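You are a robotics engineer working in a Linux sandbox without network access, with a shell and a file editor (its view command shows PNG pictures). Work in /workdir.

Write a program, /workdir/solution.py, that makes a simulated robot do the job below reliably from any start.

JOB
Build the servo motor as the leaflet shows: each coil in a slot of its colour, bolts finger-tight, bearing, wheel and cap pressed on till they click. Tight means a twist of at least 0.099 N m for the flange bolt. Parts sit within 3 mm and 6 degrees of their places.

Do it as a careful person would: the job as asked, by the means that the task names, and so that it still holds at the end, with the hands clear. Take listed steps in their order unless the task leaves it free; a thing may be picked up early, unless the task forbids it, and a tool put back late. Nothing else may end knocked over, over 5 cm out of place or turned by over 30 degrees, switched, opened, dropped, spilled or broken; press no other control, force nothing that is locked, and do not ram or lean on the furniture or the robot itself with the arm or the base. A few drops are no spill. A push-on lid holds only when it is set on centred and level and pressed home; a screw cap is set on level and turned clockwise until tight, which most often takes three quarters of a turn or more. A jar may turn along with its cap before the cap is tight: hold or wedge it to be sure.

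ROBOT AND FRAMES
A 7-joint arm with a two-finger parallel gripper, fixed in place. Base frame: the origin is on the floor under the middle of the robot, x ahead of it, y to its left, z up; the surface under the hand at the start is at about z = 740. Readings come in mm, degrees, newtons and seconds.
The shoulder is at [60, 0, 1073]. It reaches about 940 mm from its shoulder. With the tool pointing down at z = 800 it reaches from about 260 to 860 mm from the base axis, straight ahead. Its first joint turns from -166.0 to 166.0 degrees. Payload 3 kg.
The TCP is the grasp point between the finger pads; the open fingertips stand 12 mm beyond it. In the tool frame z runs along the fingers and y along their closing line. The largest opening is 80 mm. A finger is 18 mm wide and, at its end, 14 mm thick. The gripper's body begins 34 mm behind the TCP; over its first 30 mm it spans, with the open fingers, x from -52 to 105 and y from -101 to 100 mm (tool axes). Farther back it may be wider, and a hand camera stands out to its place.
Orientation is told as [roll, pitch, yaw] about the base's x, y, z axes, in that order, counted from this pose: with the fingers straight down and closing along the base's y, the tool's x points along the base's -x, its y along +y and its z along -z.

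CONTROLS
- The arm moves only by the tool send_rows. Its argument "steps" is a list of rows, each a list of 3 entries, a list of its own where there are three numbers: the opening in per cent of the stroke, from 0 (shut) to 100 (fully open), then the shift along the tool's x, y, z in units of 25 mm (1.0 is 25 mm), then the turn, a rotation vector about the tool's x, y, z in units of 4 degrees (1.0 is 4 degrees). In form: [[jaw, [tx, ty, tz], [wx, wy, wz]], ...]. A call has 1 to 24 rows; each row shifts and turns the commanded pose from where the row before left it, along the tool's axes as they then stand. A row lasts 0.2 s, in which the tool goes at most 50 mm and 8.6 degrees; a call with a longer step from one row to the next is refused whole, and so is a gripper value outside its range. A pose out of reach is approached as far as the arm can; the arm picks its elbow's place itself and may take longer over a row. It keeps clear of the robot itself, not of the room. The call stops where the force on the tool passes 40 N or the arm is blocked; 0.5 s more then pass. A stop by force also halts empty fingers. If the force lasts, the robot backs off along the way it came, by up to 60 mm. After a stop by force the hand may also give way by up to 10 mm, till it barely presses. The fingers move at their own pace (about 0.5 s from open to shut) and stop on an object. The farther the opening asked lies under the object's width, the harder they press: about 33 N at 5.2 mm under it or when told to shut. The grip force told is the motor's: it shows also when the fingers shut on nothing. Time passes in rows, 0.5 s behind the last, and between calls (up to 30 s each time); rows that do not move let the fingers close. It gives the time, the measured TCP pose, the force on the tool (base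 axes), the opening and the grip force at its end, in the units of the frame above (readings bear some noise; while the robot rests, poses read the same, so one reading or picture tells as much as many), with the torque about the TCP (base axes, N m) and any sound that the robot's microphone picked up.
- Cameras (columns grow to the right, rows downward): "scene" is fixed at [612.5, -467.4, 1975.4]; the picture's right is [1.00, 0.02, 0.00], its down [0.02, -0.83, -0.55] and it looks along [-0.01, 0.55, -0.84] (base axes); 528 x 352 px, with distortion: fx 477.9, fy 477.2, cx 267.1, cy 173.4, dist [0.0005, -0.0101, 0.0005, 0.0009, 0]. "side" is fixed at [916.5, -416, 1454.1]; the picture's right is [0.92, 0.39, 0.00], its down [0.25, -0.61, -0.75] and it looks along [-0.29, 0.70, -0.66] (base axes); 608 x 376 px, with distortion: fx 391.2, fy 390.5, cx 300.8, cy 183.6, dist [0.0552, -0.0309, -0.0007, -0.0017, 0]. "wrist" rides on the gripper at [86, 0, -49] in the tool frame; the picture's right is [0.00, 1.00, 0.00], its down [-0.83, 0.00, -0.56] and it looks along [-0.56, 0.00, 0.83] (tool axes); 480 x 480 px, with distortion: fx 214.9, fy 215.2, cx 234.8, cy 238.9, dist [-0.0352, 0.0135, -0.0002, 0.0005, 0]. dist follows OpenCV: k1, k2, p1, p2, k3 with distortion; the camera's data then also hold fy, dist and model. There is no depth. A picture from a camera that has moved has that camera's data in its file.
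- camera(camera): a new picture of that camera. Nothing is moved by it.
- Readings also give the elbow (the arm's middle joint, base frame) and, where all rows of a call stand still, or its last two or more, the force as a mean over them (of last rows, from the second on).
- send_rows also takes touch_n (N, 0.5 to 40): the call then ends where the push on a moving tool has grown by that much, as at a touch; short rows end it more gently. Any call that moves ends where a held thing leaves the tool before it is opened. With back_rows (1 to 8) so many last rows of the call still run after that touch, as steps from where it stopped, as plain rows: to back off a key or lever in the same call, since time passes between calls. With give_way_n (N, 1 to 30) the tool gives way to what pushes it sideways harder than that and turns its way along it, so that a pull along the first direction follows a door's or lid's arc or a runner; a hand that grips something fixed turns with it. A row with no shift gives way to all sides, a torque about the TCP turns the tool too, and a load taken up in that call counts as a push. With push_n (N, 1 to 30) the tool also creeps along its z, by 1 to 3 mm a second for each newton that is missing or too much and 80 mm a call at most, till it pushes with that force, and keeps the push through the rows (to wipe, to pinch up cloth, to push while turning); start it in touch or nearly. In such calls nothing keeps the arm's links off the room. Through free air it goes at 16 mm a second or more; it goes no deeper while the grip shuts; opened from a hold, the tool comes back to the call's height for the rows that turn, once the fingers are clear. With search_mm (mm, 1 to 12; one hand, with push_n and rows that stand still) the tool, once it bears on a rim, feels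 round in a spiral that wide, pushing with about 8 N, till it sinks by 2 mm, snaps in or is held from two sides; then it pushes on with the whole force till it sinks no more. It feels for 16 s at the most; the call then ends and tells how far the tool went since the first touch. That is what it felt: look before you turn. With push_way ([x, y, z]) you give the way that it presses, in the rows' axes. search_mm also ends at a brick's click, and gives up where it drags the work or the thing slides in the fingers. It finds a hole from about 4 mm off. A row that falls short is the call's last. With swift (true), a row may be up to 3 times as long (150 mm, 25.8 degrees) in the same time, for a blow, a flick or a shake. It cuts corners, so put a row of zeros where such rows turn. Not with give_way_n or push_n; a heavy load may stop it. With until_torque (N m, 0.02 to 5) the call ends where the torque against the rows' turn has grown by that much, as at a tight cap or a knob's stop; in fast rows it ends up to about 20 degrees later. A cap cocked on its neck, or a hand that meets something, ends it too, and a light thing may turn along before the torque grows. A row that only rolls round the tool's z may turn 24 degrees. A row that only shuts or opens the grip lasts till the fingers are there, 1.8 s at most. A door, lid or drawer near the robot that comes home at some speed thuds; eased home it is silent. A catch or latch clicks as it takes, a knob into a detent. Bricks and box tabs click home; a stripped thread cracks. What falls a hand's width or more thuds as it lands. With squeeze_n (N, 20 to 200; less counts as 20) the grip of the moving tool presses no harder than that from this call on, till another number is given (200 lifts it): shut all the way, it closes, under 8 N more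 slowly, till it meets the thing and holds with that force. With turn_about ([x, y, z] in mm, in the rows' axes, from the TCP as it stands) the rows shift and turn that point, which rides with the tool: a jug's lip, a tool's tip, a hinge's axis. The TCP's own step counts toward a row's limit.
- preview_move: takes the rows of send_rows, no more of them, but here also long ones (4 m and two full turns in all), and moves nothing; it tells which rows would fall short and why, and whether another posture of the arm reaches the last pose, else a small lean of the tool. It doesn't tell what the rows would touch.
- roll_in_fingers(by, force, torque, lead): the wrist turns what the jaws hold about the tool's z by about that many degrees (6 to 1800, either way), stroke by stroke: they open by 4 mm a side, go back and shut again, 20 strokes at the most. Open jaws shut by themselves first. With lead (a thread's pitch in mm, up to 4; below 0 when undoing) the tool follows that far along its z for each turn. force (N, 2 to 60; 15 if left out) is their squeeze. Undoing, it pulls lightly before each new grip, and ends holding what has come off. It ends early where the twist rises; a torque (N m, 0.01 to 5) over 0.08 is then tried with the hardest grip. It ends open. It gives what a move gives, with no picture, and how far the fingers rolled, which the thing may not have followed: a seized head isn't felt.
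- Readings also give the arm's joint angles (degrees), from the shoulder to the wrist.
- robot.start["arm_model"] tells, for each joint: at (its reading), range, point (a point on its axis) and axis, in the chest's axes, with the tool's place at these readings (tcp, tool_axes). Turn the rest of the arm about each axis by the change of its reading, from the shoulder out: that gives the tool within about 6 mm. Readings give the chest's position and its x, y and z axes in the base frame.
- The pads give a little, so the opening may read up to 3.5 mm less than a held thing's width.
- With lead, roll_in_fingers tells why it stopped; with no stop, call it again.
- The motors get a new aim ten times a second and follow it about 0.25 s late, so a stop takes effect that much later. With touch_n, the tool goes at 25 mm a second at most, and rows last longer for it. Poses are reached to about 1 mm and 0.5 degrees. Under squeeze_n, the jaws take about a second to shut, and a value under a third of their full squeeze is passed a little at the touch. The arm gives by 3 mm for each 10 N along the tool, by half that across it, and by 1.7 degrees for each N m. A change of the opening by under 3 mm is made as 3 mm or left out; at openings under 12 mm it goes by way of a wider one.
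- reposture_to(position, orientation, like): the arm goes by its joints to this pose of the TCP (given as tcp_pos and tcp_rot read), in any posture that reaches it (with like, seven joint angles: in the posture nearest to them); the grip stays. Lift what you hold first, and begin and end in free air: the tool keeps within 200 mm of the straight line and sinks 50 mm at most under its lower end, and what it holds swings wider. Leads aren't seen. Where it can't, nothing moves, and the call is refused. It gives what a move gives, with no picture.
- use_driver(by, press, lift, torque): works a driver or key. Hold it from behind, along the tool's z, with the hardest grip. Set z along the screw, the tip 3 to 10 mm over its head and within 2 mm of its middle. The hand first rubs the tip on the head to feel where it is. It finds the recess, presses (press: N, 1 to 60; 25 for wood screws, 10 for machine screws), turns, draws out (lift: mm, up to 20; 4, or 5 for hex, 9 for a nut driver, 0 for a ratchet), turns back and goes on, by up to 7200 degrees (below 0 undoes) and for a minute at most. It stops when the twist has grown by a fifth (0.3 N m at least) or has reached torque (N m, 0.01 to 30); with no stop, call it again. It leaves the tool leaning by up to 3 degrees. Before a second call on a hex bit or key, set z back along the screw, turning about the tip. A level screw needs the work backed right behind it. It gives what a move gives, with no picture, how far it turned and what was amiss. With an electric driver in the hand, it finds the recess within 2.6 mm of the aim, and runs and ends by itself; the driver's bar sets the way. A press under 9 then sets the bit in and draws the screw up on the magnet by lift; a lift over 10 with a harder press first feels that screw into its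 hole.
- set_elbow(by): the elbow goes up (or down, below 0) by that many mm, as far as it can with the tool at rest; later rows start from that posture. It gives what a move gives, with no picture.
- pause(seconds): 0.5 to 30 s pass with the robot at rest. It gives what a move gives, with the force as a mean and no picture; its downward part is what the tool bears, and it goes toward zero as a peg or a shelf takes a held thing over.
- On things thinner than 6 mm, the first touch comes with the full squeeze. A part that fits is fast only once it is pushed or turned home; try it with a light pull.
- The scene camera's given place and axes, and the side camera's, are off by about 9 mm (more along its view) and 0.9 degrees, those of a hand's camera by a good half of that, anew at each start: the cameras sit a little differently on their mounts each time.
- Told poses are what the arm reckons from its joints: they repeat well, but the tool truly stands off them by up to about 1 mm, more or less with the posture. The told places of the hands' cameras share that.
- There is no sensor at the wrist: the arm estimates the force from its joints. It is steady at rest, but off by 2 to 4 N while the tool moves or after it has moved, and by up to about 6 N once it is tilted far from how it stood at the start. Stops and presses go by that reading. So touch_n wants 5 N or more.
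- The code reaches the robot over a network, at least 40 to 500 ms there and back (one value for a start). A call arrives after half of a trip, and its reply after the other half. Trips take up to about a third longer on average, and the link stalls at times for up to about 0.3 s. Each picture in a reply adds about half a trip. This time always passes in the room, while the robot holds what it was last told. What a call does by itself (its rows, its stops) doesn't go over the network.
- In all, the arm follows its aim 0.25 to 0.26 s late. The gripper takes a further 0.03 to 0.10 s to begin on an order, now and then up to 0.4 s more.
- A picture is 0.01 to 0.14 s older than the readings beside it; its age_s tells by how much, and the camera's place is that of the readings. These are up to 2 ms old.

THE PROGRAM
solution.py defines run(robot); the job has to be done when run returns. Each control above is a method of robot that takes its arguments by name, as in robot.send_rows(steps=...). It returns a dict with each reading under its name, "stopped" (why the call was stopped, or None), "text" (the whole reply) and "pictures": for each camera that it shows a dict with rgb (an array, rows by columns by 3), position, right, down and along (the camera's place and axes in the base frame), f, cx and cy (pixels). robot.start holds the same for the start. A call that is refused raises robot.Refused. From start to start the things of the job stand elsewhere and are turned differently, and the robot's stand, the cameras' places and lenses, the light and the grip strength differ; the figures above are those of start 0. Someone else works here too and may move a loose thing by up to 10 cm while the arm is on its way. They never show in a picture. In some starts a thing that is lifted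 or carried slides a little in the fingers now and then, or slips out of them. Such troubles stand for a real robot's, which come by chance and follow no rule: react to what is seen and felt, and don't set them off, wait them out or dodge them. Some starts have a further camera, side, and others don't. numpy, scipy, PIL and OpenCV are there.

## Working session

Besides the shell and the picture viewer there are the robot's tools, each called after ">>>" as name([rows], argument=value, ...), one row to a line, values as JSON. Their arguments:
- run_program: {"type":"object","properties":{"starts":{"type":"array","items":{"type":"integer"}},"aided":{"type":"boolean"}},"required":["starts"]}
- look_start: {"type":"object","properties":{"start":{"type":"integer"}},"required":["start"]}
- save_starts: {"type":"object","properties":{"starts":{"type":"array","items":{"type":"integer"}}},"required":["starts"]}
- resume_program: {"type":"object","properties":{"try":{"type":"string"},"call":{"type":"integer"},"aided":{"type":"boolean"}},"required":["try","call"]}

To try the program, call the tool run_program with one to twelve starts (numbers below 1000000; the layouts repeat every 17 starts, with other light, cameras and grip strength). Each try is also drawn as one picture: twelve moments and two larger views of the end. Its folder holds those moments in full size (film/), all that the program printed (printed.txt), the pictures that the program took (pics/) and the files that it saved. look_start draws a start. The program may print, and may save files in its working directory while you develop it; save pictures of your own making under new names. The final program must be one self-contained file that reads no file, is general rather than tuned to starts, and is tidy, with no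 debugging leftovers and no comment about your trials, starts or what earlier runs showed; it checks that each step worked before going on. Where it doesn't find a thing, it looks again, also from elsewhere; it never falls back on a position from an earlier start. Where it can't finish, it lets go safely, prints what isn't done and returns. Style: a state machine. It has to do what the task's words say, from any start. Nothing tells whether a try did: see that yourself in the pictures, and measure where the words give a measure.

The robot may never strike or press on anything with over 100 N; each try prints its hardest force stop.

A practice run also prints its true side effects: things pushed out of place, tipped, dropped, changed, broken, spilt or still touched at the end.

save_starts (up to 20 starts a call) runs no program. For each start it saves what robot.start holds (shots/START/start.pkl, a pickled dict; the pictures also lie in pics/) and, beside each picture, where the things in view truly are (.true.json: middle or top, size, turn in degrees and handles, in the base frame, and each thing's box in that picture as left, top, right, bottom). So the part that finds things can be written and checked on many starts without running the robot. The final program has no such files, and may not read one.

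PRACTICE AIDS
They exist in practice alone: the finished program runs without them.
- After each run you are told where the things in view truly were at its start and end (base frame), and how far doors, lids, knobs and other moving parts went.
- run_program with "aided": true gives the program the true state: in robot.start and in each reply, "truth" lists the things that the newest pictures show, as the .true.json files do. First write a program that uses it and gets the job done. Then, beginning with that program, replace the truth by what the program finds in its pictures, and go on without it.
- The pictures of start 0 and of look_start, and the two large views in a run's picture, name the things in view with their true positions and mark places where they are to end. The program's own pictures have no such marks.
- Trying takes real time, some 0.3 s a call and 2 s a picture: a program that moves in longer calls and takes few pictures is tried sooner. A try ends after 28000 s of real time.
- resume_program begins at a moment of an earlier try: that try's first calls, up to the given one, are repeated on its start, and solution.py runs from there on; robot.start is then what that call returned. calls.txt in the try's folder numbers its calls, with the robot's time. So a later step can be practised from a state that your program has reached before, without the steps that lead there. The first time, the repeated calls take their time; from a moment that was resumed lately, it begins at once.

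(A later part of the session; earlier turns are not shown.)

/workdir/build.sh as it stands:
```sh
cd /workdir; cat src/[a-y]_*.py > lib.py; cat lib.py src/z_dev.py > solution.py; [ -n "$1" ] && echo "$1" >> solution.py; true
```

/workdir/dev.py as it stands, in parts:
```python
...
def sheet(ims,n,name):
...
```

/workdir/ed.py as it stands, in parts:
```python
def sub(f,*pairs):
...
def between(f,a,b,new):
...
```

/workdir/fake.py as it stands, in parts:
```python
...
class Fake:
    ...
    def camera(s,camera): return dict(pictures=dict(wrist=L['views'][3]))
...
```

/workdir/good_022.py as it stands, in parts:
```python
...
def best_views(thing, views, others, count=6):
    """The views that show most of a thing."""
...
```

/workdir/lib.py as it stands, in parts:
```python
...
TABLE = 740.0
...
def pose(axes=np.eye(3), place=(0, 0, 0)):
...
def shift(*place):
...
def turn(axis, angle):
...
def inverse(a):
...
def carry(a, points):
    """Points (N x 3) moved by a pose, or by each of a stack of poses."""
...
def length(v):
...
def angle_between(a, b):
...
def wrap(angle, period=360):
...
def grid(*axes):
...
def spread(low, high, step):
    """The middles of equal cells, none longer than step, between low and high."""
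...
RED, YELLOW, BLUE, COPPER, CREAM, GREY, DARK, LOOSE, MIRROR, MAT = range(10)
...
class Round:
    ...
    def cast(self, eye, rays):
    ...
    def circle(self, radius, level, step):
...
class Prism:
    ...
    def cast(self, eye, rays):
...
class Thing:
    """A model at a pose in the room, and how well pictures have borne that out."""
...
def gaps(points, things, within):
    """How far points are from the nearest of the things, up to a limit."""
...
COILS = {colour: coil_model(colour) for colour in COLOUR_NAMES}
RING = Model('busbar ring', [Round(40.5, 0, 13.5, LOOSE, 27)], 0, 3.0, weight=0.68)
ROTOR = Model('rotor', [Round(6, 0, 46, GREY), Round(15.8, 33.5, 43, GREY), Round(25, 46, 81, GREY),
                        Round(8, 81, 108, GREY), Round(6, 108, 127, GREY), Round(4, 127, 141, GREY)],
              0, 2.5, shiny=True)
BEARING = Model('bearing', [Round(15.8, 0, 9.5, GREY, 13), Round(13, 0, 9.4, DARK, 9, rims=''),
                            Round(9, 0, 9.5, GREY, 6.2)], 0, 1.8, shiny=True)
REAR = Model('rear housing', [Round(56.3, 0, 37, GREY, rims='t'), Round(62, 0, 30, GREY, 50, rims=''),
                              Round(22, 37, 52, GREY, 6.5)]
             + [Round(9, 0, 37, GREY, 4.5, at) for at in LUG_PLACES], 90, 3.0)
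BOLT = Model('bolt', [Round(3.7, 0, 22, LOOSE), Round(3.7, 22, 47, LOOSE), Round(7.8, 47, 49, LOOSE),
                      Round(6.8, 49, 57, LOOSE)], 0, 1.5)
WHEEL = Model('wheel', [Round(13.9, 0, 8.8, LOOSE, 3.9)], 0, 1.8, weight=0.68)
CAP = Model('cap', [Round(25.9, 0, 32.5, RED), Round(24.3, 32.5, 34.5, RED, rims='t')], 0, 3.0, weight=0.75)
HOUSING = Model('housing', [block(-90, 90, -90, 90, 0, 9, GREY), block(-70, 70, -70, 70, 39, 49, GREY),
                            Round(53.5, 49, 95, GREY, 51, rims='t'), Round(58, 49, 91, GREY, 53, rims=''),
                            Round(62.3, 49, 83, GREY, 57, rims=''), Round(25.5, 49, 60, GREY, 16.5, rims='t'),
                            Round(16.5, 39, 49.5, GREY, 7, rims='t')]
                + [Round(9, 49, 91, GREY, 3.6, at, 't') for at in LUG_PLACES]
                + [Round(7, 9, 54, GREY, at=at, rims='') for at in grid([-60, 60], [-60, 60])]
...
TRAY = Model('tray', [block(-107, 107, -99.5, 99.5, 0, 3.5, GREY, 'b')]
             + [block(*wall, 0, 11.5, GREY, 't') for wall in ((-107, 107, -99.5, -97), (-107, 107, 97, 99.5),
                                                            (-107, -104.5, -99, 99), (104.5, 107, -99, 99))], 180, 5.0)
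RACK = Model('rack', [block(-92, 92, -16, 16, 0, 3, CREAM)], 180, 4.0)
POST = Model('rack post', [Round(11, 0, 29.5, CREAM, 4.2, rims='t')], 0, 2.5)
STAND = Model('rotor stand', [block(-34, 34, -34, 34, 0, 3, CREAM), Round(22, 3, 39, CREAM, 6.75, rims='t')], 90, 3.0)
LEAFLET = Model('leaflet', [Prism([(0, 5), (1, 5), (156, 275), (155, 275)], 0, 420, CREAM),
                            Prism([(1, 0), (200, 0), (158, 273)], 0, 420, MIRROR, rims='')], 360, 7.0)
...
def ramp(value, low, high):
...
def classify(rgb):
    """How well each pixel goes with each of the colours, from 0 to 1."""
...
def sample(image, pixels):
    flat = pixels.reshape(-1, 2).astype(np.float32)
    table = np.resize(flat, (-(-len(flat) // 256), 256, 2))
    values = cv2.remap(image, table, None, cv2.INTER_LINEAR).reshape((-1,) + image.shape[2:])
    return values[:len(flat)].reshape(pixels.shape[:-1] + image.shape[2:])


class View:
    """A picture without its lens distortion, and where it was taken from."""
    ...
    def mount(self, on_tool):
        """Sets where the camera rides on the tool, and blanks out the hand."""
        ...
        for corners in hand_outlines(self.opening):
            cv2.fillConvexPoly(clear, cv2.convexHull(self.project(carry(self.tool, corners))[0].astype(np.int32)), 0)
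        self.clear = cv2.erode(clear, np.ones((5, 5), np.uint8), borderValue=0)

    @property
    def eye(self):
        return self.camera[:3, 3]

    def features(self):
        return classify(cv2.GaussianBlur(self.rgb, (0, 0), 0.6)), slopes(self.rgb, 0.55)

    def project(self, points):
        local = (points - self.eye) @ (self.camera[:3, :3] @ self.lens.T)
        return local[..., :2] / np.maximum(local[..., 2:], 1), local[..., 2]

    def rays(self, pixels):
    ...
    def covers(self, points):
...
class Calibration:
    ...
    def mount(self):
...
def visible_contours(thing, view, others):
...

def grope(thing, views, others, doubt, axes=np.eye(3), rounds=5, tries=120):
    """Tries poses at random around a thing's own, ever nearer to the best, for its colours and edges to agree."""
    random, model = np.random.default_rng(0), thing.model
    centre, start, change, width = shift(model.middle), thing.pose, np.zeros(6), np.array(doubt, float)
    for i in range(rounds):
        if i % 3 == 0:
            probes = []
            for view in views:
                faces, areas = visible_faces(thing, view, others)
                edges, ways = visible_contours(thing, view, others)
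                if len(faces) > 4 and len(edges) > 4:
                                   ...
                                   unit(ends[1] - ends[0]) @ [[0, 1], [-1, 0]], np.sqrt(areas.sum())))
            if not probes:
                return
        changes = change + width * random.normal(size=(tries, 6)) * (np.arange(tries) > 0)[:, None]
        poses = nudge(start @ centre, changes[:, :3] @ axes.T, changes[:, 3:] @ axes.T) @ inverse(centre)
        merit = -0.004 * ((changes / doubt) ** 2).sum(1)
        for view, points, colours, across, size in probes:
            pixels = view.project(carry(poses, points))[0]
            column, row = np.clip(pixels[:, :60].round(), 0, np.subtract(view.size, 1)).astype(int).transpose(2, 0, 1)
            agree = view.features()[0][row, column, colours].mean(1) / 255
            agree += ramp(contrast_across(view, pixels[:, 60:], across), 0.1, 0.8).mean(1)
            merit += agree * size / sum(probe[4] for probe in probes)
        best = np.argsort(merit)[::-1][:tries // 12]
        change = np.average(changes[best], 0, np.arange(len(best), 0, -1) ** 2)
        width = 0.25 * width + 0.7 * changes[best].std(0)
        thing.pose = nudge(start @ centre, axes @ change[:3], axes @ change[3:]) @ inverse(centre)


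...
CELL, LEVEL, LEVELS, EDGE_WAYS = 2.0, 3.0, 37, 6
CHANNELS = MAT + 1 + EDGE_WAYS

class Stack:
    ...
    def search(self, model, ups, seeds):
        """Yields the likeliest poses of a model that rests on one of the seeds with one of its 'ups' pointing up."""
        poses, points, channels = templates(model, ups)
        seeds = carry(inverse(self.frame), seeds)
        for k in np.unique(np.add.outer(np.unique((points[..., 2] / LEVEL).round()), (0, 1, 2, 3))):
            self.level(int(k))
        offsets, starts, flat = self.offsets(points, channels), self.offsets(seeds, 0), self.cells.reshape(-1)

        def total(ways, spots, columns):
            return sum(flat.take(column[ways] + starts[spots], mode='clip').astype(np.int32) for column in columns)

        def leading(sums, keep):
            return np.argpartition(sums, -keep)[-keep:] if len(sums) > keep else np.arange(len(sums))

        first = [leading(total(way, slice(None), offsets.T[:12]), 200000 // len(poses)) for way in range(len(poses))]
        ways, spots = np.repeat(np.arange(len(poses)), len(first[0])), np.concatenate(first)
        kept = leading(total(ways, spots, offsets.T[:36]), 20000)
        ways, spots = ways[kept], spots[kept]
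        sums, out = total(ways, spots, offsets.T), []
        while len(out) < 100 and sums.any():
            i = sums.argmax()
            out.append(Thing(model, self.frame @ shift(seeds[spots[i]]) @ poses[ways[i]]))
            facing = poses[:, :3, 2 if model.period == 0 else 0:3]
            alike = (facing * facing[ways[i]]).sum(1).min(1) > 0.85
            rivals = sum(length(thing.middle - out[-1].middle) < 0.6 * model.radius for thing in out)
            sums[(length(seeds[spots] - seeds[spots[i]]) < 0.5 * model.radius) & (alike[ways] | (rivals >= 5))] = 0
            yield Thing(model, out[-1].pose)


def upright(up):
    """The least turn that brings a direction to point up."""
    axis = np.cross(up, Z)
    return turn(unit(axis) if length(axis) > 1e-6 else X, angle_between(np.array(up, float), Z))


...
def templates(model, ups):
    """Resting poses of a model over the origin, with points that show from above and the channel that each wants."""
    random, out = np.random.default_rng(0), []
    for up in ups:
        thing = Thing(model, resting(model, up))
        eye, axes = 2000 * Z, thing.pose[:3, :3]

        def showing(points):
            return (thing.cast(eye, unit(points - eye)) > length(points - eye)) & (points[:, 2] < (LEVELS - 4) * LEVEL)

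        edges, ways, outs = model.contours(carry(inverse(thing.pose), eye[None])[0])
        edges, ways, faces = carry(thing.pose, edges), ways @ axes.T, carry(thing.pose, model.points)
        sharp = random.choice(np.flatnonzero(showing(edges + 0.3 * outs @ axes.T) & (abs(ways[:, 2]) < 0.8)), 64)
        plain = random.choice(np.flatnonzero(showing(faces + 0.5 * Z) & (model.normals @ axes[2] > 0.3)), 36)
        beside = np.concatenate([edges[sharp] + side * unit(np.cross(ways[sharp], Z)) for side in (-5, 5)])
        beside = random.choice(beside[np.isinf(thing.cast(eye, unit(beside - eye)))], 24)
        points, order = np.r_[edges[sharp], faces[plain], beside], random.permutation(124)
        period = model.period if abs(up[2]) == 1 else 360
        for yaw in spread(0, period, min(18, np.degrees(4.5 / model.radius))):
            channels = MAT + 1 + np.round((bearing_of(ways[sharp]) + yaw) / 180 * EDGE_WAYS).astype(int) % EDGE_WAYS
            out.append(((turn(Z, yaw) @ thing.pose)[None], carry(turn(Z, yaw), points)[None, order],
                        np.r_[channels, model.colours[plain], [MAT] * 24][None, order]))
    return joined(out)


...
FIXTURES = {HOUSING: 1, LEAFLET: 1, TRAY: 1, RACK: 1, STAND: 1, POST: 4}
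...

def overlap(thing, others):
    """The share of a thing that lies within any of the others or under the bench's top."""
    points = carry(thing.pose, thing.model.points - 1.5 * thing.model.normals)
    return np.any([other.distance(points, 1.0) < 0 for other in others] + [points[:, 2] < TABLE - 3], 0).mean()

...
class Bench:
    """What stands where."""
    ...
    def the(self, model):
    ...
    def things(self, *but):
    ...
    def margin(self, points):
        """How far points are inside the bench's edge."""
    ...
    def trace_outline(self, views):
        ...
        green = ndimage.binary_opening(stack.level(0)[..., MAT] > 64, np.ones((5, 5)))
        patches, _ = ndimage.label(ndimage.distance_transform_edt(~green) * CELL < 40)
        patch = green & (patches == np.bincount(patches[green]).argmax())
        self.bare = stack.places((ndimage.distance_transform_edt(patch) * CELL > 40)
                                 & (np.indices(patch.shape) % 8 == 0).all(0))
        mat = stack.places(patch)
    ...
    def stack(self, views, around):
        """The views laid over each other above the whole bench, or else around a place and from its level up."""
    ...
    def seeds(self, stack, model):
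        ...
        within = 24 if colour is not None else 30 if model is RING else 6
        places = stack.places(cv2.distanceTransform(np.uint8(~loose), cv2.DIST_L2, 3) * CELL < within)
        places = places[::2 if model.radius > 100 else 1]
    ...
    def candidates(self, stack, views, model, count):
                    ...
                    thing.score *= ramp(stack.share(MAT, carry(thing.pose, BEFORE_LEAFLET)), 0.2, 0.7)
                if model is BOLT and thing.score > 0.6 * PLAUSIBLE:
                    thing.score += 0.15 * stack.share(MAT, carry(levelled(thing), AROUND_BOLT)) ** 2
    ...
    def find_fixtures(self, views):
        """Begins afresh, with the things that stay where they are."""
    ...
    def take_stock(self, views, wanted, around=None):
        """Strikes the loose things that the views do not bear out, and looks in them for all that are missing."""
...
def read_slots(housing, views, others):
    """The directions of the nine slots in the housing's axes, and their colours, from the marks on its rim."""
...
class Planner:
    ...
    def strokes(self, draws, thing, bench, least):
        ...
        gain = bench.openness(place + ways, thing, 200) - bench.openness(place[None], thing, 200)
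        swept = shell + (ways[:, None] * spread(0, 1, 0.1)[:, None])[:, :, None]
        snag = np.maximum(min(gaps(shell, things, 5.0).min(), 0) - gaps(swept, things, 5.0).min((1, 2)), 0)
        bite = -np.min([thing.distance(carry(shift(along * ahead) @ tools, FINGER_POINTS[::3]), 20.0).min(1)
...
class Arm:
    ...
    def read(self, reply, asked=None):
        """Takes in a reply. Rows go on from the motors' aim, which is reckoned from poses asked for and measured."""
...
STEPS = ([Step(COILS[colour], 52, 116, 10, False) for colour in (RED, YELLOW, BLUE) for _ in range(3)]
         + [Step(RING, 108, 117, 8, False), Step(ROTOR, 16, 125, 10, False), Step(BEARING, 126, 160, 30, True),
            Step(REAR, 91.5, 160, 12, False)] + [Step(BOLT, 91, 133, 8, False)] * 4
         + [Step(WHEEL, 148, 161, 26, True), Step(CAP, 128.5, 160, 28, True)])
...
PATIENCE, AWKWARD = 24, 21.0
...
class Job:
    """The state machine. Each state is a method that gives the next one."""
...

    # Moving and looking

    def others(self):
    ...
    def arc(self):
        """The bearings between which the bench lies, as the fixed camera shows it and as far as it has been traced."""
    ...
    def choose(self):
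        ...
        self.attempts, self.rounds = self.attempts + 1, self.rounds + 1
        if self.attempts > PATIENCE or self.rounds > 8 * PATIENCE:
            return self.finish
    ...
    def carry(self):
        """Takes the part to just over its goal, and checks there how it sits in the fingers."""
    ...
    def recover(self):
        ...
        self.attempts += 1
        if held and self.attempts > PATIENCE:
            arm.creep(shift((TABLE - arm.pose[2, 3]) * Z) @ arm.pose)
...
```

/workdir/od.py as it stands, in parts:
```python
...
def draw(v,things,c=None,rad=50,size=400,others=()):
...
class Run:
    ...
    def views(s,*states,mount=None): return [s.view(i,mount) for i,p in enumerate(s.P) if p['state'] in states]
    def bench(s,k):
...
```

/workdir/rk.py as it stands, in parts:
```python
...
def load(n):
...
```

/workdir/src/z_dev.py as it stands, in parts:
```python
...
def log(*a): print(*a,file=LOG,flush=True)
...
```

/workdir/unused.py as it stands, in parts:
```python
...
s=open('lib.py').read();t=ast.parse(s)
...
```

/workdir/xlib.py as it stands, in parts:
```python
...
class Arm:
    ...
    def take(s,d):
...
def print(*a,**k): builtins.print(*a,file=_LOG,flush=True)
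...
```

```bash
cd /workdir && cat ed.py; cp -r src src_022; grep -n "features()\|classify(\|\.level(\|slopes(\|sample(\|templates(\|\.offsets(" src/[a-y]*.py
```

```text
def sub(f,*pairs):
    p='/workdir/src/'+f;s=open(p).read()
    for a,b in zip(pairs[::2],pairs[1::2]):
        assert a in s,(f,a);s=s.replace(a,b)
    open(p,'w').write(s)
def between(f,a,b,new):
    p='/workdir/src/'+f;s=open(p).read();i=s.index(a);j=s.index(b,i+1) if b else len(s)
    open(p,'w').write(s[:i]+new+s[j:])
src/e_view.py:23:def classify(rgb):
src/e_view.py:40:def slopes(rgb, blur):
src/e_view.py:47:def sample(image, pixels):
src/e_view.py:81:        return classify(cv2.GaussianBlur(self.rgb, (0, 0), 0.6)), slopes(self.rgb, 0.55)
src/g_fit.py:22:    xx, xy, yy = np.moveaxis(sample(view.features()[1], pixels), -1, 0)
src/g_fit.py:50:            agree = view.features()[0][row, column, colours].mean(1) / 255
src/g_fit.py:117:    colours = sample(view.features()[0], pixels)[np.arange(len(pixels)), model.colours[seen]] / 255
src/h_search.py:44:            xx, xy, yy = cv2.split(cv2.GaussianBlur(slopes(mean, 0.5), (0, 0), 0.6))
src/h_search.py:48:            self.cells[k, ..., :MAT + 1] = classify(mean) * known
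src/h_search.py:57:        return sample(self.level(0)[..., channel], carry(inverse(self.frame), points)[:, :2] / CELL).mean() / 255
src/h_search.py:65:        poses, points, channels = templates(model, ups)
src/h_search.py:68:            self.level(int(k))
src/h_search.py:69:        offsets, starts, flat = self.offsets(points, channels), self.offsets(seeds, 0), self.cells.reshape(-1)
src/h_search.py:105:def templates(model, ups):
src/i_world.py:46:            inner, rim = (np.median(sample(view.rgb, view.project(ring)[0])[:, 0]) + 1.0 for ring in rings)
src/i_world.py:79:        green = ndimage.binary_opening(stack.level(0)[..., MAT] > 64, np.ones((5, 5)))
src/i_world.py:100:        loose = np.max([stack.level(k)[..., LOOSE] for k in (1, 4) + (27,) * (model is ROTOR)], 0) > 110
src/i_world.py:103:            loose = np.max([stack.level(k)[..., colour] for k in (2, 6, 11, 15, 18)], 0) > 100
src/i_world.py:252:        total, weight = total + worth * sample(view.features()[0], pixels)[:, :3], weight + worth
src/m_job.py:142:        mat = sample(classify(scene.rgb), scene.project(places)[0])[..., MAT] > 40
```

```bash
cd /workdir && cat > q.py <<'E'
from ed import *
between('e_view.py','def classify(rgb):','def sample(','''def shades(rgb):
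    """Each pixel's hue, strength and light, packed into one number."""
    hue, strength, light = cv2.split(cv2.cvtColor(np.asarray(rgb, np.float32), cv2.COLOR_RGB2HSV))
    return np.uint16(hue * 0.1777) << 10 | np.uint16(31.99 * np.sqrt(strength)) << 5 | np.uint16(2 * np.sqrt(light))


def colour_table():
    """How well each colour goes with each shade, from 0 to 255. Shade 0 stands for what is not seen."""
    hue, strength, light = (grid(spread(0, 360, 360 / 64), spread(0, 1, 1 / 32), spread(0, 16, 0.5)) ** [1, 2, 2]).T

    def near(middle, half, soft):
        return ramp(abs(wrap(hue - middle)), half + soft, half)

    chroma = strength * light
    vivid = ramp(strength, 0.25, 0.4) * ramp(chroma, 10, 25)
    mat = near(140, 40, 15) * ramp(strength, 0.07, 0.16) * ramp(chroma, 4, 10)
    grey = (1 - mat) * (1 - vivid)
    rows = [near(358, 10, 8) * vivid, near(52, 12, 8) * vivid, near(218, 17, 12) * vivid,
            near(22, 13, 10) * vivid + 0.6 * grey * ramp(light, 50, 25), grey * ramp(light, 70, 130), grey,
            grey * ramp(light, 170, 90), 1 - mat, 1 - 0.3 * mat - 0.5 * vivid * (1 - mat), mat]
    return np.uint8(255 * np.minimum(rows, 1) * (np.arange(len(hue)) > 0))


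COLOURS = colour_table()


def slopes(rgb, blur):
    """Per pixel: the squares of the slopes, taken as complex numbers and summed over the three channels."""
    out = np.zeros((*rgb.shape[:2], 2), np.float32)
    for layer in cv2.split(rgb):
        image = cv2.GaussianBlur(np.sqrt(layer + np.float32(4)), (0, 0), blur) / 32
        gx, gy = cv2.Scharr(image, -1, 1, 0), cv2.Scharr(image, -1, 0, 1)
        out += cv2.merge([gx * gx - gy * gy, 2 * gx * gy])
    return out


''')
sub('e_view.py','def sample(image, pixels):','def sample(image, pixels, blend=cv2.INTER_NEAREST):','table, None, cv2.INTER_LINEAR)','table, None, blend)',
 'maxsize=24','maxsize=20','return classify(cv2.GaussianBlur','return shades(cv2.GaussianBlur')
between('g_fit.py','    xx, xy, yy = np.moveaxis','\n\ndef grope','''    real, imaginary = np.moveaxis(sample(view.features()[1], pixels, cv2.INTER_LINEAR), -1, 0)
    nx, ny = across[..., 0], across[..., 1]
    return np.sqrt(np.maximum(real * (nx * nx - ny * ny) + 2 * imaginary * nx * ny, 0))
''')
between('g_fit.py','            column, row = np.clip(pixels[:, :60]','            agree += ramp','''            column, row = np.clip(pixels[:, :60].round(), 0, np.subtract(view.size, 1)).astype(int).transpose(2, 0, 1)
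            agree = COLOURS[colours, view.features()[0][row, column]].mean(1) / 255
''')
sub('g_fit.py',"sample(view.features()[0], pixels)[np.arange(len(pixels)), model.colours[seen]] / 255","COLOURS[model.colours[seen], sample(view.features()[0], pixels)] / 255")
between('h_search.py','CHANNELS = MAT','        def leading','''

def edge_table():
    """How strong an edge in each direction is, from 0 to 255, for each packed strength and angle of the slopes."""
    strength, angle = grid(spread(0, 4, 4 / 256), spread(0, 360, 360 / 256)).T
    along = -np.cos(np.radians(np.arange(0, 360, 360 / EDGE_WAYS)[:, None] - angle))
    return np.uint8(255 * ramp(strength * np.sqrt(np.maximum(along, 0)), 0.1, 0.9))


CHANNELS = np.r_[COLOURS, edge_table()]


class Stack:
    """The views laid over each other on level planes above the bench.

    What truly lies on a plane shows sharp there. Each cell holds its shade and its slopes, packed.
    """

    def __init__(self, views, things, frame, sides):
        self.frame = frame @ shift(-sides[0] / 2, -sides[1] / 2, 0)
        self.size = int(sides[0] / CELL), int(sides[1] / CELL)
        self.cells = np.zeros((LEVELS, self.size[1], self.size[0], 2), np.uint16)
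        self.filled, self.sources = set(), []
        places = carry(self.frame, grid(spread(0, sides[0], 20), spread(0, sides[1], 20), [0]))
        for view in views:
            if view.covers(places).any():
                rays = view.rays(grid(np.arange(0, view.size[1], 2), np.arange(0, view.size[0], 2))[:, ::-1] + 0.5)
                reach = np.min([thing.cast(view.eye, rays) for thing in things] + [np.full(len(rays), 1e4)], 0)
                floor, weight = (cv2.resize(np.uint8(np.clip(values + 0.5, 0, 255)).reshape(view.size[1] // 2, -1),
                                            view.size, interpolation=cv2.INTER_NEAREST)
                                 for values in (view.eye[2] + reach * rays[:, 2] - TABLE,
                                                255 * np.maximum(-rays[:, 2], 0) ** 4))
                for thing in things:
                    for pixel in view.project(carry(thing.pose, visible_contours(thing, view, things)[0]))[0]:
                        cv2.circle(weight, pixel.round().astype(int), 2, 0, -1)
                self.sources.append((view, floor, weight * view.clear))

    def overlay(self, origin):
        """The mean of the views on the level plane through a point, and where any of them shows it."""
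        total = np.zeros((*self.size[::-1], 4), np.float32)
        for view, floor, weight in self.sources:
            if view.eye[2] > origin[2] + 20:
                warp = view.lens @ view.camera[:3, :3].T @ np.c_[CELL * self.frame[:3, :2], origin - view.eye]
                shown = cv2.multiply(cv2.cvtColor(view.rgb, cv2.COLOR_RGB2RGBA),
                                     cv2.merge([weight * (floor < int(origin[2] - TABLE + 3))] * 4),
                                     scale=(300 / max(view.eye[2] - TABLE, 100) / 255) ** 2, dtype=cv2.CV_32F)
                total += cv2.warpPerspective(shown, warp, self.size, flags=cv2.INTER_LINEAR | cv2.WARP_INVERSE_MAP)
        return total[..., :3] * (255 / (total[..., 3:] + 1e-6)), np.uint8(total[..., 3] > 0.01)

    def level(self, k):
        if k not in self.filled:
            self.filled.add(k)
            mean, known = self.overlay(self.frame[:3, 3] + k * LEVEL * Z)
            square, angle = cv2.cartToPolar(*cv2.split(cv2.GaussianBlur(slopes(mean, 0.5), (0, 0), 0.6)))
            edges = np.uint16(np.minimum(64 * np.sqrt(square), 255)) << 8 | np.uint16(angle * 40.74)
            self.cells[k] = cv2.merge([shades(mean) * known, edges * cv2.erode(known, np.ones((5, 5), np.uint8))])
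        return self.cells[k]

    def shows(self, colour, *levels):
        """How much of a colour shows over each cell, at the most, on any of the levels."""
        return np.max([COLOURS[colour][self.level(k)[..., 0]] for k in levels], 0)

    def places(self, mask):
        return carry(self.frame, CELL * np.argwhere(mask)[:, ::-1] @ np.eye(2, 3))

    def share(self, colour, points):
        """How much of a colour shows at points on the bench."""
        return COLOURS[colour, sample(self.level(0), carry(inverse(self.frame), points)[:, :2] / CELL)[:, 0]].mean() / 255

    def search(self, model, ups, seeds):
        """Yields the likeliest poses of a model that rests on one of the seeds with one of its 'ups' pointing up."""
        poses, steps, channels = templates(model, ups)
        seeds = carry(inverse(self.frame), seeds)
        for k in np.unique(np.add.outer(np.unique(steps[..., 2]), (0, 1, 2, 3))):
            self.level(int(k))
        strides, flat = 2 * np.cumprod((1, *self.size), dtype=np.int32), self.cells.reshape(-1)
        offsets, starts = steps @ strides + (channels > MAT), in_cells(seeds) @ strides

        def total(ways, spots, count):
            return sum(CHANNELS.take(np.int32(channel[ways]) << 16 | flat.take(offset[ways] + starts[spots], mode='clip'))
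                       .astype(np.int32) for channel, offset in zip(channels.T[:count], offsets.T))

''')
sub('h_search.py','slice(None), offsets.T[:12])','slice(None), 12)','spots, offsets.T[:36])','spots, 36)','total(ways, spots, offsets.T), []','total(ways, spots, None), []',
 'def upright(up):','''def in_cells(points):
    return np.round(points / [CELL, CELL, LEVEL]).astype(np.int16)


def upright(up):''','with points that show from above and the channel','with the cells that show from above and the channel',
 'carry(turn(Z, yaw), points)[None, order],\n                        np.r_[channels, model.colours[plain], [MAT] * 24][None, order]))','in_cells(carry(turn(Z, yaw), points))[None, order],\n                        np.uint8(np.r_[channels, model.colours[plain], [MAT] * 24])[None, order]))')
sub('i_world.py','stack.level(0)[..., MAT] > 64','stack.shows(MAT, 0) > 64',
 'np.max([stack.level(k)[..., LOOSE] for k in (1, 4) + (27,) * (model is ROTOR)], 0) > 110','stack.shows(LOOSE, 1, 4, *[27] * (model is ROTOR)) > 110',
 'np.max([stack.level(k)[..., colour] for k in (2, 6, 11, 15, 18)], 0) > 100','stack.shows(colour, 2, 6, 11, 15, 18) > 100',
 'worth * sample(view.features()[0], pixels)[:, :3]','worth * COLOURS[:3, sample(view.features()[0], pixels)].T',
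 'ndimage.label(ndimage.distance_transform_edt(~green) * CELL < 40)','ndimage.label(depth_in(~green) < 40)',
 '''stack.places((ndimage.distance_transform_edt(patch) * CELL > 40)
                                 & (np.indices(patch.shape) % 8 == 0).all(0))''','''stack.places((depth_in(patch) > 40) & np.outer(*[np.arange(len(patch)) % 8 == 0] * 2))''',
 'cv2.distanceTransform(np.uint8(~loose), cv2.DIST_L2, 3) * CELL < within','depth_in(~loose) < within',
 'def overlap(thing, others):','''def depth_in(mask):
    """How far each cell is from the nearest that is not in the mask."""
    return CELL * cv2.distanceTransform(np.uint8(mask), cv2.DIST_L2, cv2.DIST_MASK_PRECISE)


def overlap(thing, others):''')
sub('m_job.py','sample(classify(scene.rgb), scene.project(places)[0])[..., MAT] > 40','COLOURS[MAT, sample(shades(scene.rgb), scene.project(places)[0])] > 40')
sub('k_plan.py','''        swept = shell + (ways[:, None] * spread(0, 1, 0.1)[:, None])[:, :, None]
        snag = np.maximum(min(gaps(shell, things, 5.0).min(), 0) - gaps(swept, things, 5.0).min((1, 2)), 0)''','''        room = np.min([gaps(shell + share * ways[:, None], things, 5.0).min(1) for share in spread(0, 1, 0.1)], 0)
        snag = np.maximum(min(gaps(shell, things, 5.0).min(), 0) - room, 0)''')
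E
python3 q.py && cat src/[a-y]_*.py > lib.py && awk 'length>120{print FILENAME": "FNR}' src/[a-y]_*.py; timeout 560 python3 mem.py | grep -v "^route\|^way_out\|^viewp"
```

```text
src/h_search.py: 73
src/h_search.py: 85
bare                         rss/peak/anon (12, 12, 4) cpu 0.0
numpy                        rss/peak/anon (28, 28, 12) cpu 0.1
cv2                          rss/peak/anon (43, 43, 16) cpu 0.0
ndimage                      rss/peak/anon (74, 74, 34) cpu 0.4
rot                          rss/peak/anon (78, 78, 36) cpu 0.0
opt                          rss/peak/anon (90, 90, 42) cpu 0.1
lib                          rss/peak/anon (120, 125, 71) cpu 0.1
data                         rss/peak/anon (120, 120, 71) cpu 0.0
views 10                     rss/peak/anon (145, 145, 91) cpu 0.2
calib                        rss/peak/anon (146, 190, 88) cpu 1.3
outline                      rss/peak/anon (173, 221, 114) cpu 0.8
fixtures                     rss/peak/anon (389, 429, 327) cpu 11.3
stock rotor                  rss/peak/anon (397, 397, 336) cpu 8.3
calib2                       rss/peak/anon (397, 397, 336) cpu 2.6
fixtures2                    rss/peak/anon (374, 465, 313) cpu 16.1
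anchor                       rss/peak/anon (374, 374, 313) cpu 1.1
stock                        rss/peak/anon (376, 419, 315) cpu 60.4
   housing [459.6 318.2 787.5] 0.647;   leaflet [557.4 655.3 877.5] 0.839;   tray [228.5 490.  745.7] 0.519;   rack [346.5 205.2 741.5] 0.612;   rotor stand [633.1 250.6 759.5] 0.732;   rack post [295.7 256.2 757.8] 0.746;   rack post [329.7 222.1 757.8] 0.74;   rack post [363.8 188.  757.8] 0.694;   rack post [397.6 154.  757.8] 0.656;   rear housing [750.9 127.7 765.8] 0.601;   cap [533.2 151.  757.5] 0.522;   busbar ring [645.8 -36.2 746.8] 0.477;   rotor [664.6 328.2 810.5] 0.6;   red coil [224.3 422.5 774.2] 0.616;   red coil [283.9 537.6 774.2] 0.594;   red coil [401.  430.3 770.6] 0.591;   yellow coil [171.8 545.1 774.3] 0.637;   yellow coil [311.8 345.9 770.6] 0.581;   yellow coil [ 46.5 531.6 770.9] 0.527;   blue coil [156.4 447.9 775.9] 0.572;   blue coil [583.5 344.4 770.4] 0.501;   blue coil [481.7 481.3 770.6] 0.491;   bearing [556.3  66.5 744.6] 0.553;   wheel [330.3 140.8 744.4] 0.487;   bolt [461.   19.6 744.4] 0.502;   bolt [181.4 269.7 745.6] 0.461;   bolt [404.4 210.8 745.8] 0.415;   bolt [509.2 401.7 751.9] 0.353;
plan red coil 1.285          rss/peak/anon (377, 377, 315) cpu 0.3
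plan2 1.25                   rss/peak/anon (382, 382, 319) cpu 8.9
rake [ 5.6 60.7  0. ]        rss/peak/anon (386, 386, 324) cpu 15.9
plan rotor 1.11              rss/peak/anon (386, 386, 324) cpu 0.5
plan2 1.087                  rss/peak/anon (386, 386, 324) cpu 1.4
plan bolt 9.737              rss/peak/anon (386, 386, 324) cpu 0.6
plan2 13.093                 rss/peak/anon (386, 386, 324) cpu 1.4
rake [11.  58.3  0. ]        rss/peak/anon (386, 386, 324) cpu 5.1
plan rear housing 1.154      rss/peak/anon (386, 386, 324) cpu 0.6
plan2 1.118                  rss/peak/anon (386, 386, 324) cpu 1.4
rake None                    rss/peak/anon (388, 388, 325) cpu 8.6
plan cap 1.162               rss/peak/anon (388, 388, 325) cpu 0.5
plan2 1.125                  rss/peak/anon (388, 388, 325) cpu 0.9
rake [39.6  5.7  0. ]        rss/peak/anon (388, 388, 326) cpu 6.2
plan busbar ring 1.076       rss/peak/anon (388, 388, 326) cpu 0.6
plan2 1.065                  rss/peak/anon (388, 388, 326) cpu 0.9
rake None                    rss/peak/anon (388, 388, 326) cpu 6.2
stock wide                   rss/peak/anon (388, 388, 326) cpu 22.7
```

```bash
cd /workdir && cp q.py mem2.py && cat > q.py <<'E'
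from ed import *
sub('h_search.py','np.argpartition(sums, -keep)[-keep:] if','np.argpartition(sums, -keep)[-keep:].copy() if',
'''        return COLOURS[colour, sample(self.level(0), carry(inverse(self.frame), points)[:, :2] / CELL)[:, 0]].mean() / 255
''','''        cells = sample(self.level(0), carry(inverse(self.frame), points)[:, :2] / CELL)
        return COLOURS[colour, cells[:, 0]].mean() / 255
''','''            return sum(CHANNELS.take(np.int32(channel[ways]) << 16 | flat.take(offset[ways] + starts[spots], mode='clip'))
                       .astype(np.int32) for channel, offset in zip(channels.T[:count], offsets.T))
''','''            codes = (np.int32(channel[ways]) << 16 | flat.take(offset[ways] + starts[spots], mode='clip')
                     for channel, offset in zip(channels.T[:count], offsets.T))
            return sum(CHANNELS.take(code).astype(np.int32) for code in codes)
''')
E
python3 q.py && cat src/[a-y]_*.py > lib.py && timeout 200 python3 mem2.py; timeout 350 python3 mem.py | grep -v "^route\|^way_out\|^viewp\|^   h"
```

```text
lib traced 34 peak 50 anon 84
views traced 51 peak 76 anon 117
outline traced 51 peak 290 anon 143
(417, 706) 41
stack traced 99 peak 105 anon 143
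housing traced 123 peak 136 anon 174
leaflet traced 124 peak 148 anon 195
tray traced 126 peak 137 anon 195
rack traced 128 peak 141 anon 195
rotor stand traced 130 peak 143 anon 195
rack post traced 133 peak 145 anon 196
rear housing traced 133 peak 146 anon 198
red coil traced 138 peak 151 anon 210
bolt traced 138 peak 152 anon 213
bare                         rss/peak/anon (12, 12, 4) cpu 0.0
numpy                        rss/peak/anon (28, 28, 12) cpu 0.1
cv2                          rss/peak/anon (43, 43, 16) cpu 0.0
ndimage                      rss/peak/anon (74, 74, 34) cpu 0.2
rot                          rss/peak/anon (78, 78, 36) cpu 0.0
opt                          rss/peak/anon (90, 90, 42) cpu 0.1
lib                          rss/peak/anon (121, 126, 71) cpu 0.1
data                         rss/peak/anon (121, 121, 71) cpu 0.0
views 10                     rss/peak/anon (145, 145, 91) cpu 0.2
calib                        rss/peak/anon (146, 190, 88) cpu 1.7
outline                      rss/peak/anon (174, 221, 114) cpu 0.7
fixtures                     rss/peak/anon (193, 234, 132) cpu 9.6
stock rotor                  rss/peak/anon (204, 238, 142) cpu 6.2
calib2                       rss/peak/anon (183, 229, 121) cpu 2.7
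fixtures2                    rss/peak/anon (222, 263, 160) cpu 11.0
anchor                       rss/peak/anon (222, 222, 160) cpu 0.6
stock                        rss/peak/anon (248, 275, 186) cpu 55.9
plan red coil 1.285          rss/peak/anon (248, 248, 186) cpu 0.2
plan2 1.25                   rss/peak/anon (253, 253, 190) cpu 7.6
rake [ 5.6 60.7  0. ]        rss/peak/anon (260, 270, 197) cpu 15.8
plan rotor 1.11              rss/peak/anon (260, 260, 197) cpu 0.6
plan2 1.087                  rss/peak/anon (260, 260, 197) cpu 1.2
plan bolt 9.737              rss/peak/anon (260, 260, 197) cpu 0.4
plan2 13.093                 rss/peak/anon (260, 260, 197) cpu 1.1
rake [11.  58.3  0. ]        rss/peak/anon (245, 270, 182) cpu 4.3
plan rear housing 1.154      rss/peak/anon (245, 245, 182) cpu 0.5
plan2 1.118                  rss/peak/anon (245, 245, 182) cpu 1.2
rake None                    rss/peak/anon (260, 277, 197) cpu 8.0
plan cap 1.162               rss/peak/anon (260, 260, 197) cpu 0.4
plan2 1.125                  rss/peak/anon (260, 260, 197) cpu 0.8
rake [39.6  5.7  0. ]        rss/peak/anon (250, 274, 187) cpu 5.1
plan busbar ring 1.076       rss/peak/anon (250, 250, 187) cpu 0.5
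plan2 1.065                  rss/peak/anon (250, 250, 187) cpu 0.7
rake None                    rss/peak/anon (251, 275, 189) cpu 4.0
stock wide                   rss/peak/anon (292, 323, 230) cpu 25.3
```

```bash
cd /workdir && cat > q.py <<'E'
from ed import *
sub('m_job.py','''    # Moving and looking
''','''    def is_spent(self):
        """Whether it is time to give up."""
        return self.attempts > PATIENCE or self.mishaps > 3 * PATIENCE or self.rounds > 8 * PATIENCE

    # Moving and looking
''','if self.attempts > PATIENCE or self.rounds > 8 * PATIENCE:','if self.is_spent():','if held and self.attempts > PATIENCE:','if held and self.is_spent():')
E
python3 q.py && cat src/[a-y]_*.py > lib.py && awk 'length>120{print FILENAME": "FNR}' src/[a-y]_*.py; python3 unused.py
cat > cmpv.py <<'E'
"redo the survey of recorded runs with lib.py (or LIB) and compare with what the run found"
import sys,os,pickle,time
os.environ['OMP_NUM_THREADS']=os.environ['OPENBLAS_NUM_THREADS']='1'
exec(open(os.environ.get('LIB','/workdir/lib.py')).read());cv2.setNumThreads(1)
np.set_printoptions(suppress=True,linewidth=200,precision=0)
for name in sys.argv[1:]:
    D=pickle.load(open(f'/workdir/runs/{name}/log.pkl','rb'));S=D['states'];k=next(i for i,s in enumerate(S) if s['name']=='choose');V=[];C=[]
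    for p in D['pics']:
        if p['state'] in (k-2,k-1):
            v=View(dict(p,rgb=cv2.imdecode(p['rgb'],1)),p['tool'],p['w']);v.mount(S[k]['mount']);V.append(v);C+=[v]*(p['state']==k-1)
    J=Job.__new__(Job);J.start=D['start'];del D
    B=J.bench=Bench(np.array([60,0,TABLE]));arc=J.arc();B.find_fixtures(V);H=B.the(HOUSING);H.pose=S[k]['fixed'][0][1]
    slots=read_slots(H,C,B.things(H));B.take_stock(V,Counter(s.model for s in STEPS))
    M={m.name:m for m in [HOUSING,LEAFLET,TRAY,RACK,POST,STAND,REAR,CAP,RING,ROTOR,BEARING,WHEEL,BOLT,*COILS.values()]}
    old=[Thing(M[m],p,c) for m,p,c in S[k]['fixed']+S[k]['loose']];new=B.things()
    same=lambda a,b:a.model is b.model and length(a.middle-b.middle)<6 and angle_between(a.pose[:3,2],b.pose[:3,2])<15
    f=lambda A,B:[f'{t.model.name}{t.middle}t{t.tilt:.0f}s{t.score:.2f}' for t in A if not any(same(t,u) for u in B)]
    print(name,arc,J.arc(),len(old),len(new),'slots',slots==S[k]['slots'],'OLD',*f(old,new),'NEW',*f(new,old),flush=True)
E
ls -d runs/01[789]_* runs/02[12]_* | xargs -n1 basename | tr '\n' ' '
(ls -d runs/022_* runs/019_* runs/018_* runs/017_* | xargs -n1 basename | xargs -P2 -n4 python3 cmpv.py > /tmp/cmp.txt 2>&1 &) ; sleep 570; cat /tmp/cmp.txt
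```

```text
unused ['_', '__init__', 'numpy']
outline {'step', 'eye'}
017_start101 017_start85 017_start86 017_start87 017_start88 017_start91 017_start94 017_start95 018_start102 018_start106 018_start107 018_start109 018_start110 018_start111 018_start113 018_start118 019_start119 019_start121 019_start124 019_start131 019_start132 019_start133 019_start134 019_start135 021_start139 021_start140 021_start141 022_start142 022_start143 022_start144 022_start145 022_start146 022_start147 022_start152 022_start157 017_start101 [-10. 100.] [-10. 105.] 28 28 slots True OLD tray[441. 860. 749.]t0s0.51 NEW tray[162. 615. 746.]t0s0.46
017_start88 [  0. 110.] [ -5. 110.] 28 28 slots True OLD tray[459. 882. 748.]t0s0.56 NEW tray[170. 614. 746.]t0s0.50
017_start85 [-10.  90.] [-10.  90.] 28 28 slots True OLD NEW
017_start91 [ 10. 110.] [ -5. 110.] 28 28 slots True OLD NEW
017_start86 [-10.  90.] [-10.  95.] 27 28 slots True OLD tray[799. 594. 748.]t0s0.61 NEW tray[309. 530. 746.]t0s0.56 blue coil[304. 450. 774.]t0s0.59
017_start94 [-10.  95.] [-10. 100.] 28 28 slots True OLD NEW
017_start87 [-15.  95.] [-15. 100.] 28 28 slots True OLD leaflet[803. 717. 878.]t90s0.74 NEW leaflet[670. 654. 878.]t90s0.75
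017_start95 [ -5. 105.] [-10. 105.] 28 28 slots True OLD NEW
018_start102 [-5. 90.] [-15.  90.] 28 28 slots True OLD bearing[777. 124. 745.]t0s0.49 NEW bearing[ -3. 559. 755.]t71s0.64
018_start110 [-15. 105.] [-15. 105.] 28 28 slots True OLD leaflet[553. 662. 882.]t90s0.59 NEW leaflet[558. 655. 877.]t90s0.83
018_start106 [-60.  40.] [-60.  45.] 28 28 slots True OLD NEW
018_start111 [ 0. 95.] [ -5. 100.] 28 28 slots True OLD NEW
018_start107 [-60.  25.] [-60.  40.] 28 28 slots True OLD tray[971.  75. 749.]t0s0.50 NEW tray[601.  69. 746.]t0s0.48
```

```bash
sleep 575; tail -n +14 /tmp/cmp.txt
```

```text
018_start113 [-10.  85.] [-10.  95.] 28 28 slots True OLD bearing[774.  85. 745.]t0s0.57 bolt[386. 300. 748.]t85s0.33 NEW bearing[ 29. 528. 756.]t76s0.65 bolt[380. 300. 750.]t85s0.38
018_start109 [  0. 100.] [ -5. 100.] 28 28 slots True OLD rack[539. 732. 744.]t0s0.70 NEW rack[346. 347. 742.]t0s0.48
018_start118 [  5. 100.] [ -5. 105.] 28 28 slots True OLD leaflet[522. 796. 882.]t90s0.50 tray[592. 764. 748.]t0s0.71 bolt[416. 329. 757.]t85s0.44 NEW leaflet[529. 791. 877.]t90s0.59 tray[163. 614. 746.]t0s0.54 bolt[ 93. 462. 748.]t83s0.41
019_start119 [-10.  90.] [-10.  90.] 28 28 slots True OLD NEW
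019_start132 [ -5. 100.] [-10. 100.] 28 28 slots True OLD NEW
019_start121 [ -5. 100.] [-10. 100.] 28 28 slots True OLD NEW
019_start133 [ -5. 100.] [-10. 100.] 28 28 slots True OLD NEW
019_start124 [-65.  30.] [-65.  40.] 28 28 slots True OLD NEW
019_start134 [-10.  95.] [-15.  95.] 28 28 slots True OLD NEW
019_start131 [-10. 100.] [-15. 105.] 28 28 slots True OLD NEW
019_start135 [ 10. 105.] [ -5. 105.] 23 28 slots True OLD rack[282. 341. 742.]t0s0.38 bolt[537. 377. 746.]t85s0.27 NEW tray[164. 615. 746.]t0s0.58 rack[276. 348. 742.]t0s0.44 rack post[225. 398. 758.]t0s0.55 red coil[180. 362. 751.]t90s0.56 red coil[138. 408. 770.]t0s0.51 blue coil[ 41. 713. 771.]t0s0.53 bolt[ 92. 463. 746.]t85s0.36
022_start142 [-10. 110.] [-10. 110.] 28 28 slots True OLD NEW
022_start146 [-10.  95.] [-10. 100.] 28 28 slots True OLD NEW
022_start143 [  0. 105.] [ -5. 105.] 28 28 slots True OLD NEW
022_start147 [-10.  90.] [-10.  95.] 28 28 slots True OLD NEW
```

```bash
sleep 300; tail -n +26 /tmp/cmp.txt; pgrep -f cmpv | wc -l
```

```text
022_start146 [-10.  95.] [-10. 100.] 28 28 slots True OLD NEW
022_start143 [  0. 105.] [ -5. 105.] 28 28 slots True OLD NEW
022_start147 [-10.  90.] [-10.  95.] 28 28 slots True OLD NEW
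022_start144 [-15.  95.] [-15. 100.] 28 28 slots True OLD NEW
022_start152 [  5. 105.] [ -5. 105.] 28 28 slots True OLD NEW
022_start145 [-5. 95.] [ -5. 100.] 28 28 slots True OLD NEW
022_start157 [-60.  50.] [-60.  50.] 28 28 slots True OLD NEW
0
```

```bash
cd /workdir && (LIB=/workdir/good_022.py timeout 400 python3 cmpv.py 018_start102 > /tmp/a.txt 2>&1 &  LIB=/workdir/good_022.py timeout 400 python3 cmpv.py 018_start113 > /tmp/b.txt 2>&1; wait); cat /tmp/a.txt /tmp/b.txt
cat > q.py <<'E'
from od import *
ims=[]
for n,c in (('018_start102',[-3,559,755]),('018_start113',[29,528,756])):
    R=Run(n);V=R.views(0,1);t=Thing(BEARING,shift(*c));
    for v in best_views(t,V,[],3): ims.append(draw(v,[],c,70,300))
sheet(ims,3,'v/q.png')
E
python3 q.py; ls v/q.png; grep -n "def sheet" -A8 dev.py
```

```text
018_start102 [-5. 90.] [-15.  90.] 28 28 slots True OLD yellow coil[536. 447. 771.]t20s0.57 bearing[777. 124. 745.]t0s0.49 NEW yellow coil[544. 438. 768.]t175s0.42 bearing[ -2. 557. 755.]t71s0.64
018_start113 [-10.  85.] [-10.  95.] 28 28 slots True OLD bolt[386. 300. 748.]t85s0.33 NEW bolt[380. 300. 750.]t85s0.37
25:def sheet(ims,n,name):
26-    ims=list(ims)
27-    while len(ims)%n: ims.append(np.zeros_like(ims[0]))
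28-    cv2.imwrite(f'/workdir/v/{name}.png',np.vstack([np.hstack(ims[i:i+n]) for i in range(0,len(ims),n)]))
29-def load(run,n='log.pkl'): return pickle.load(open(f'/workdir/runs/{run}/{n}','rb'))ls: cannot access 'v/q.png': No such file or directory
```

```bash
cd /workdir && sed -i "s#'v/q.png'#'q'#" q.py && python3 q.py; ls v/q.png
```

```text
v/q.png
```

View /workdir/v/q.png

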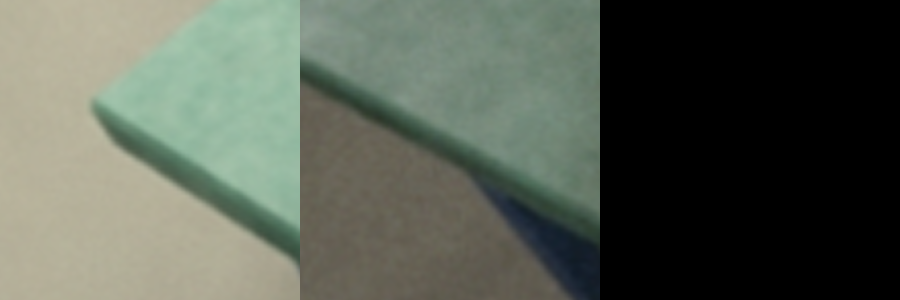

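```bash
cd /workdir && cat > q.py <<'E'
from ed import *
sub('i_world.py','''                if model is BOLT and thing.score > 0.6''','''                if model not in FIXTURES:
                    thing.score *= 0.6 + 0.4 * ramp(self.margin(thing.middle), 10, 30)
                if model is BOLT and thing.score > 0.6''')
E
python3 q.py && cat src/[a-y]_*.py > lib.py && cat > q.py <<'E'
from od import *
for n,c in (('018_start102',[-3,559,755]),('018_start113',[29,528,756])):
    R=Run(n);V=R.views(0,1);B=R.bench(2);B.trace_outline(V);print(B.margin(np.array(c,float)),sorted(round(float(B.margin(t.middle))) for t in B.loose))
E
python3 q.py; (timeout 400 python3 cmpv.py 018_start102 > /tmp/a.txt 2>&1 &  timeout 400 python3 cmpv.py 018_start113 > /tmp/b.txt 2>&1; wait); cat /tmp/a.txt /tmp/b.txt
```

```text
0.03734430596665561 [40, 59, 62, 62, 75, 86, 141, 151, 155, 188, 188, 213, 229, 242, 245, 274, 280, 303, 335]
1.3167363480752101 [43, 62, 67, 86, 86, 89, 94, 141, 157, 191, 200, 214, 218, 256, 257, 307, 316, 321, 323]
018_start102 [-5. 90.] [-15.  90.] 28 28 slots True OLD NEW
018_start113 [-10.  85.] [-10.  95.] 28 28 slots True OLD bolt[386. 300. 748.]t85s0.33 NEW bolt[380. 300. 750.]t85s0.38
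```

```bash
cd /workdir && sh build.sh && timeout 500 python3 fake.py 7; tail -2 /tmp/fk/log.txt; cp lib.py solution.py; python3 unused.py; awk 'length>120' solution.py; grep -n "open(\|import \|print(" solution.py; cp lib.py good_023.py
nohup sh -c 'while true; do echo $(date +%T) $(free -m | awk "/Mem/{print \$3,\$7}"); sleep 10; done' > /tmp/memlog.txt 2>&1 &
```

```text
The motor is built.
   #474 t674 send3  [ 458.7  460.2 1025. ] F [0 0 0] w 58.0 
END t 673.5000000000099 mem 227 cpu 56.77847806
unused ['_', 'numpy', '__init__']
outline {'step', 'eye'}
7:import contextlib
8:import functools
9:import itertools
10:from collections import Counter, namedtuple
12:import cv2
13:import numpy as np
14:from scipy import ndimage
15:from scipy.optimize import least_squares, linear_sum_assignment
16:from scipy.spatial.transform import Rotation
2241:        print('Not done: ' + ', '.join(left) if left else 'The motor is built.')
```

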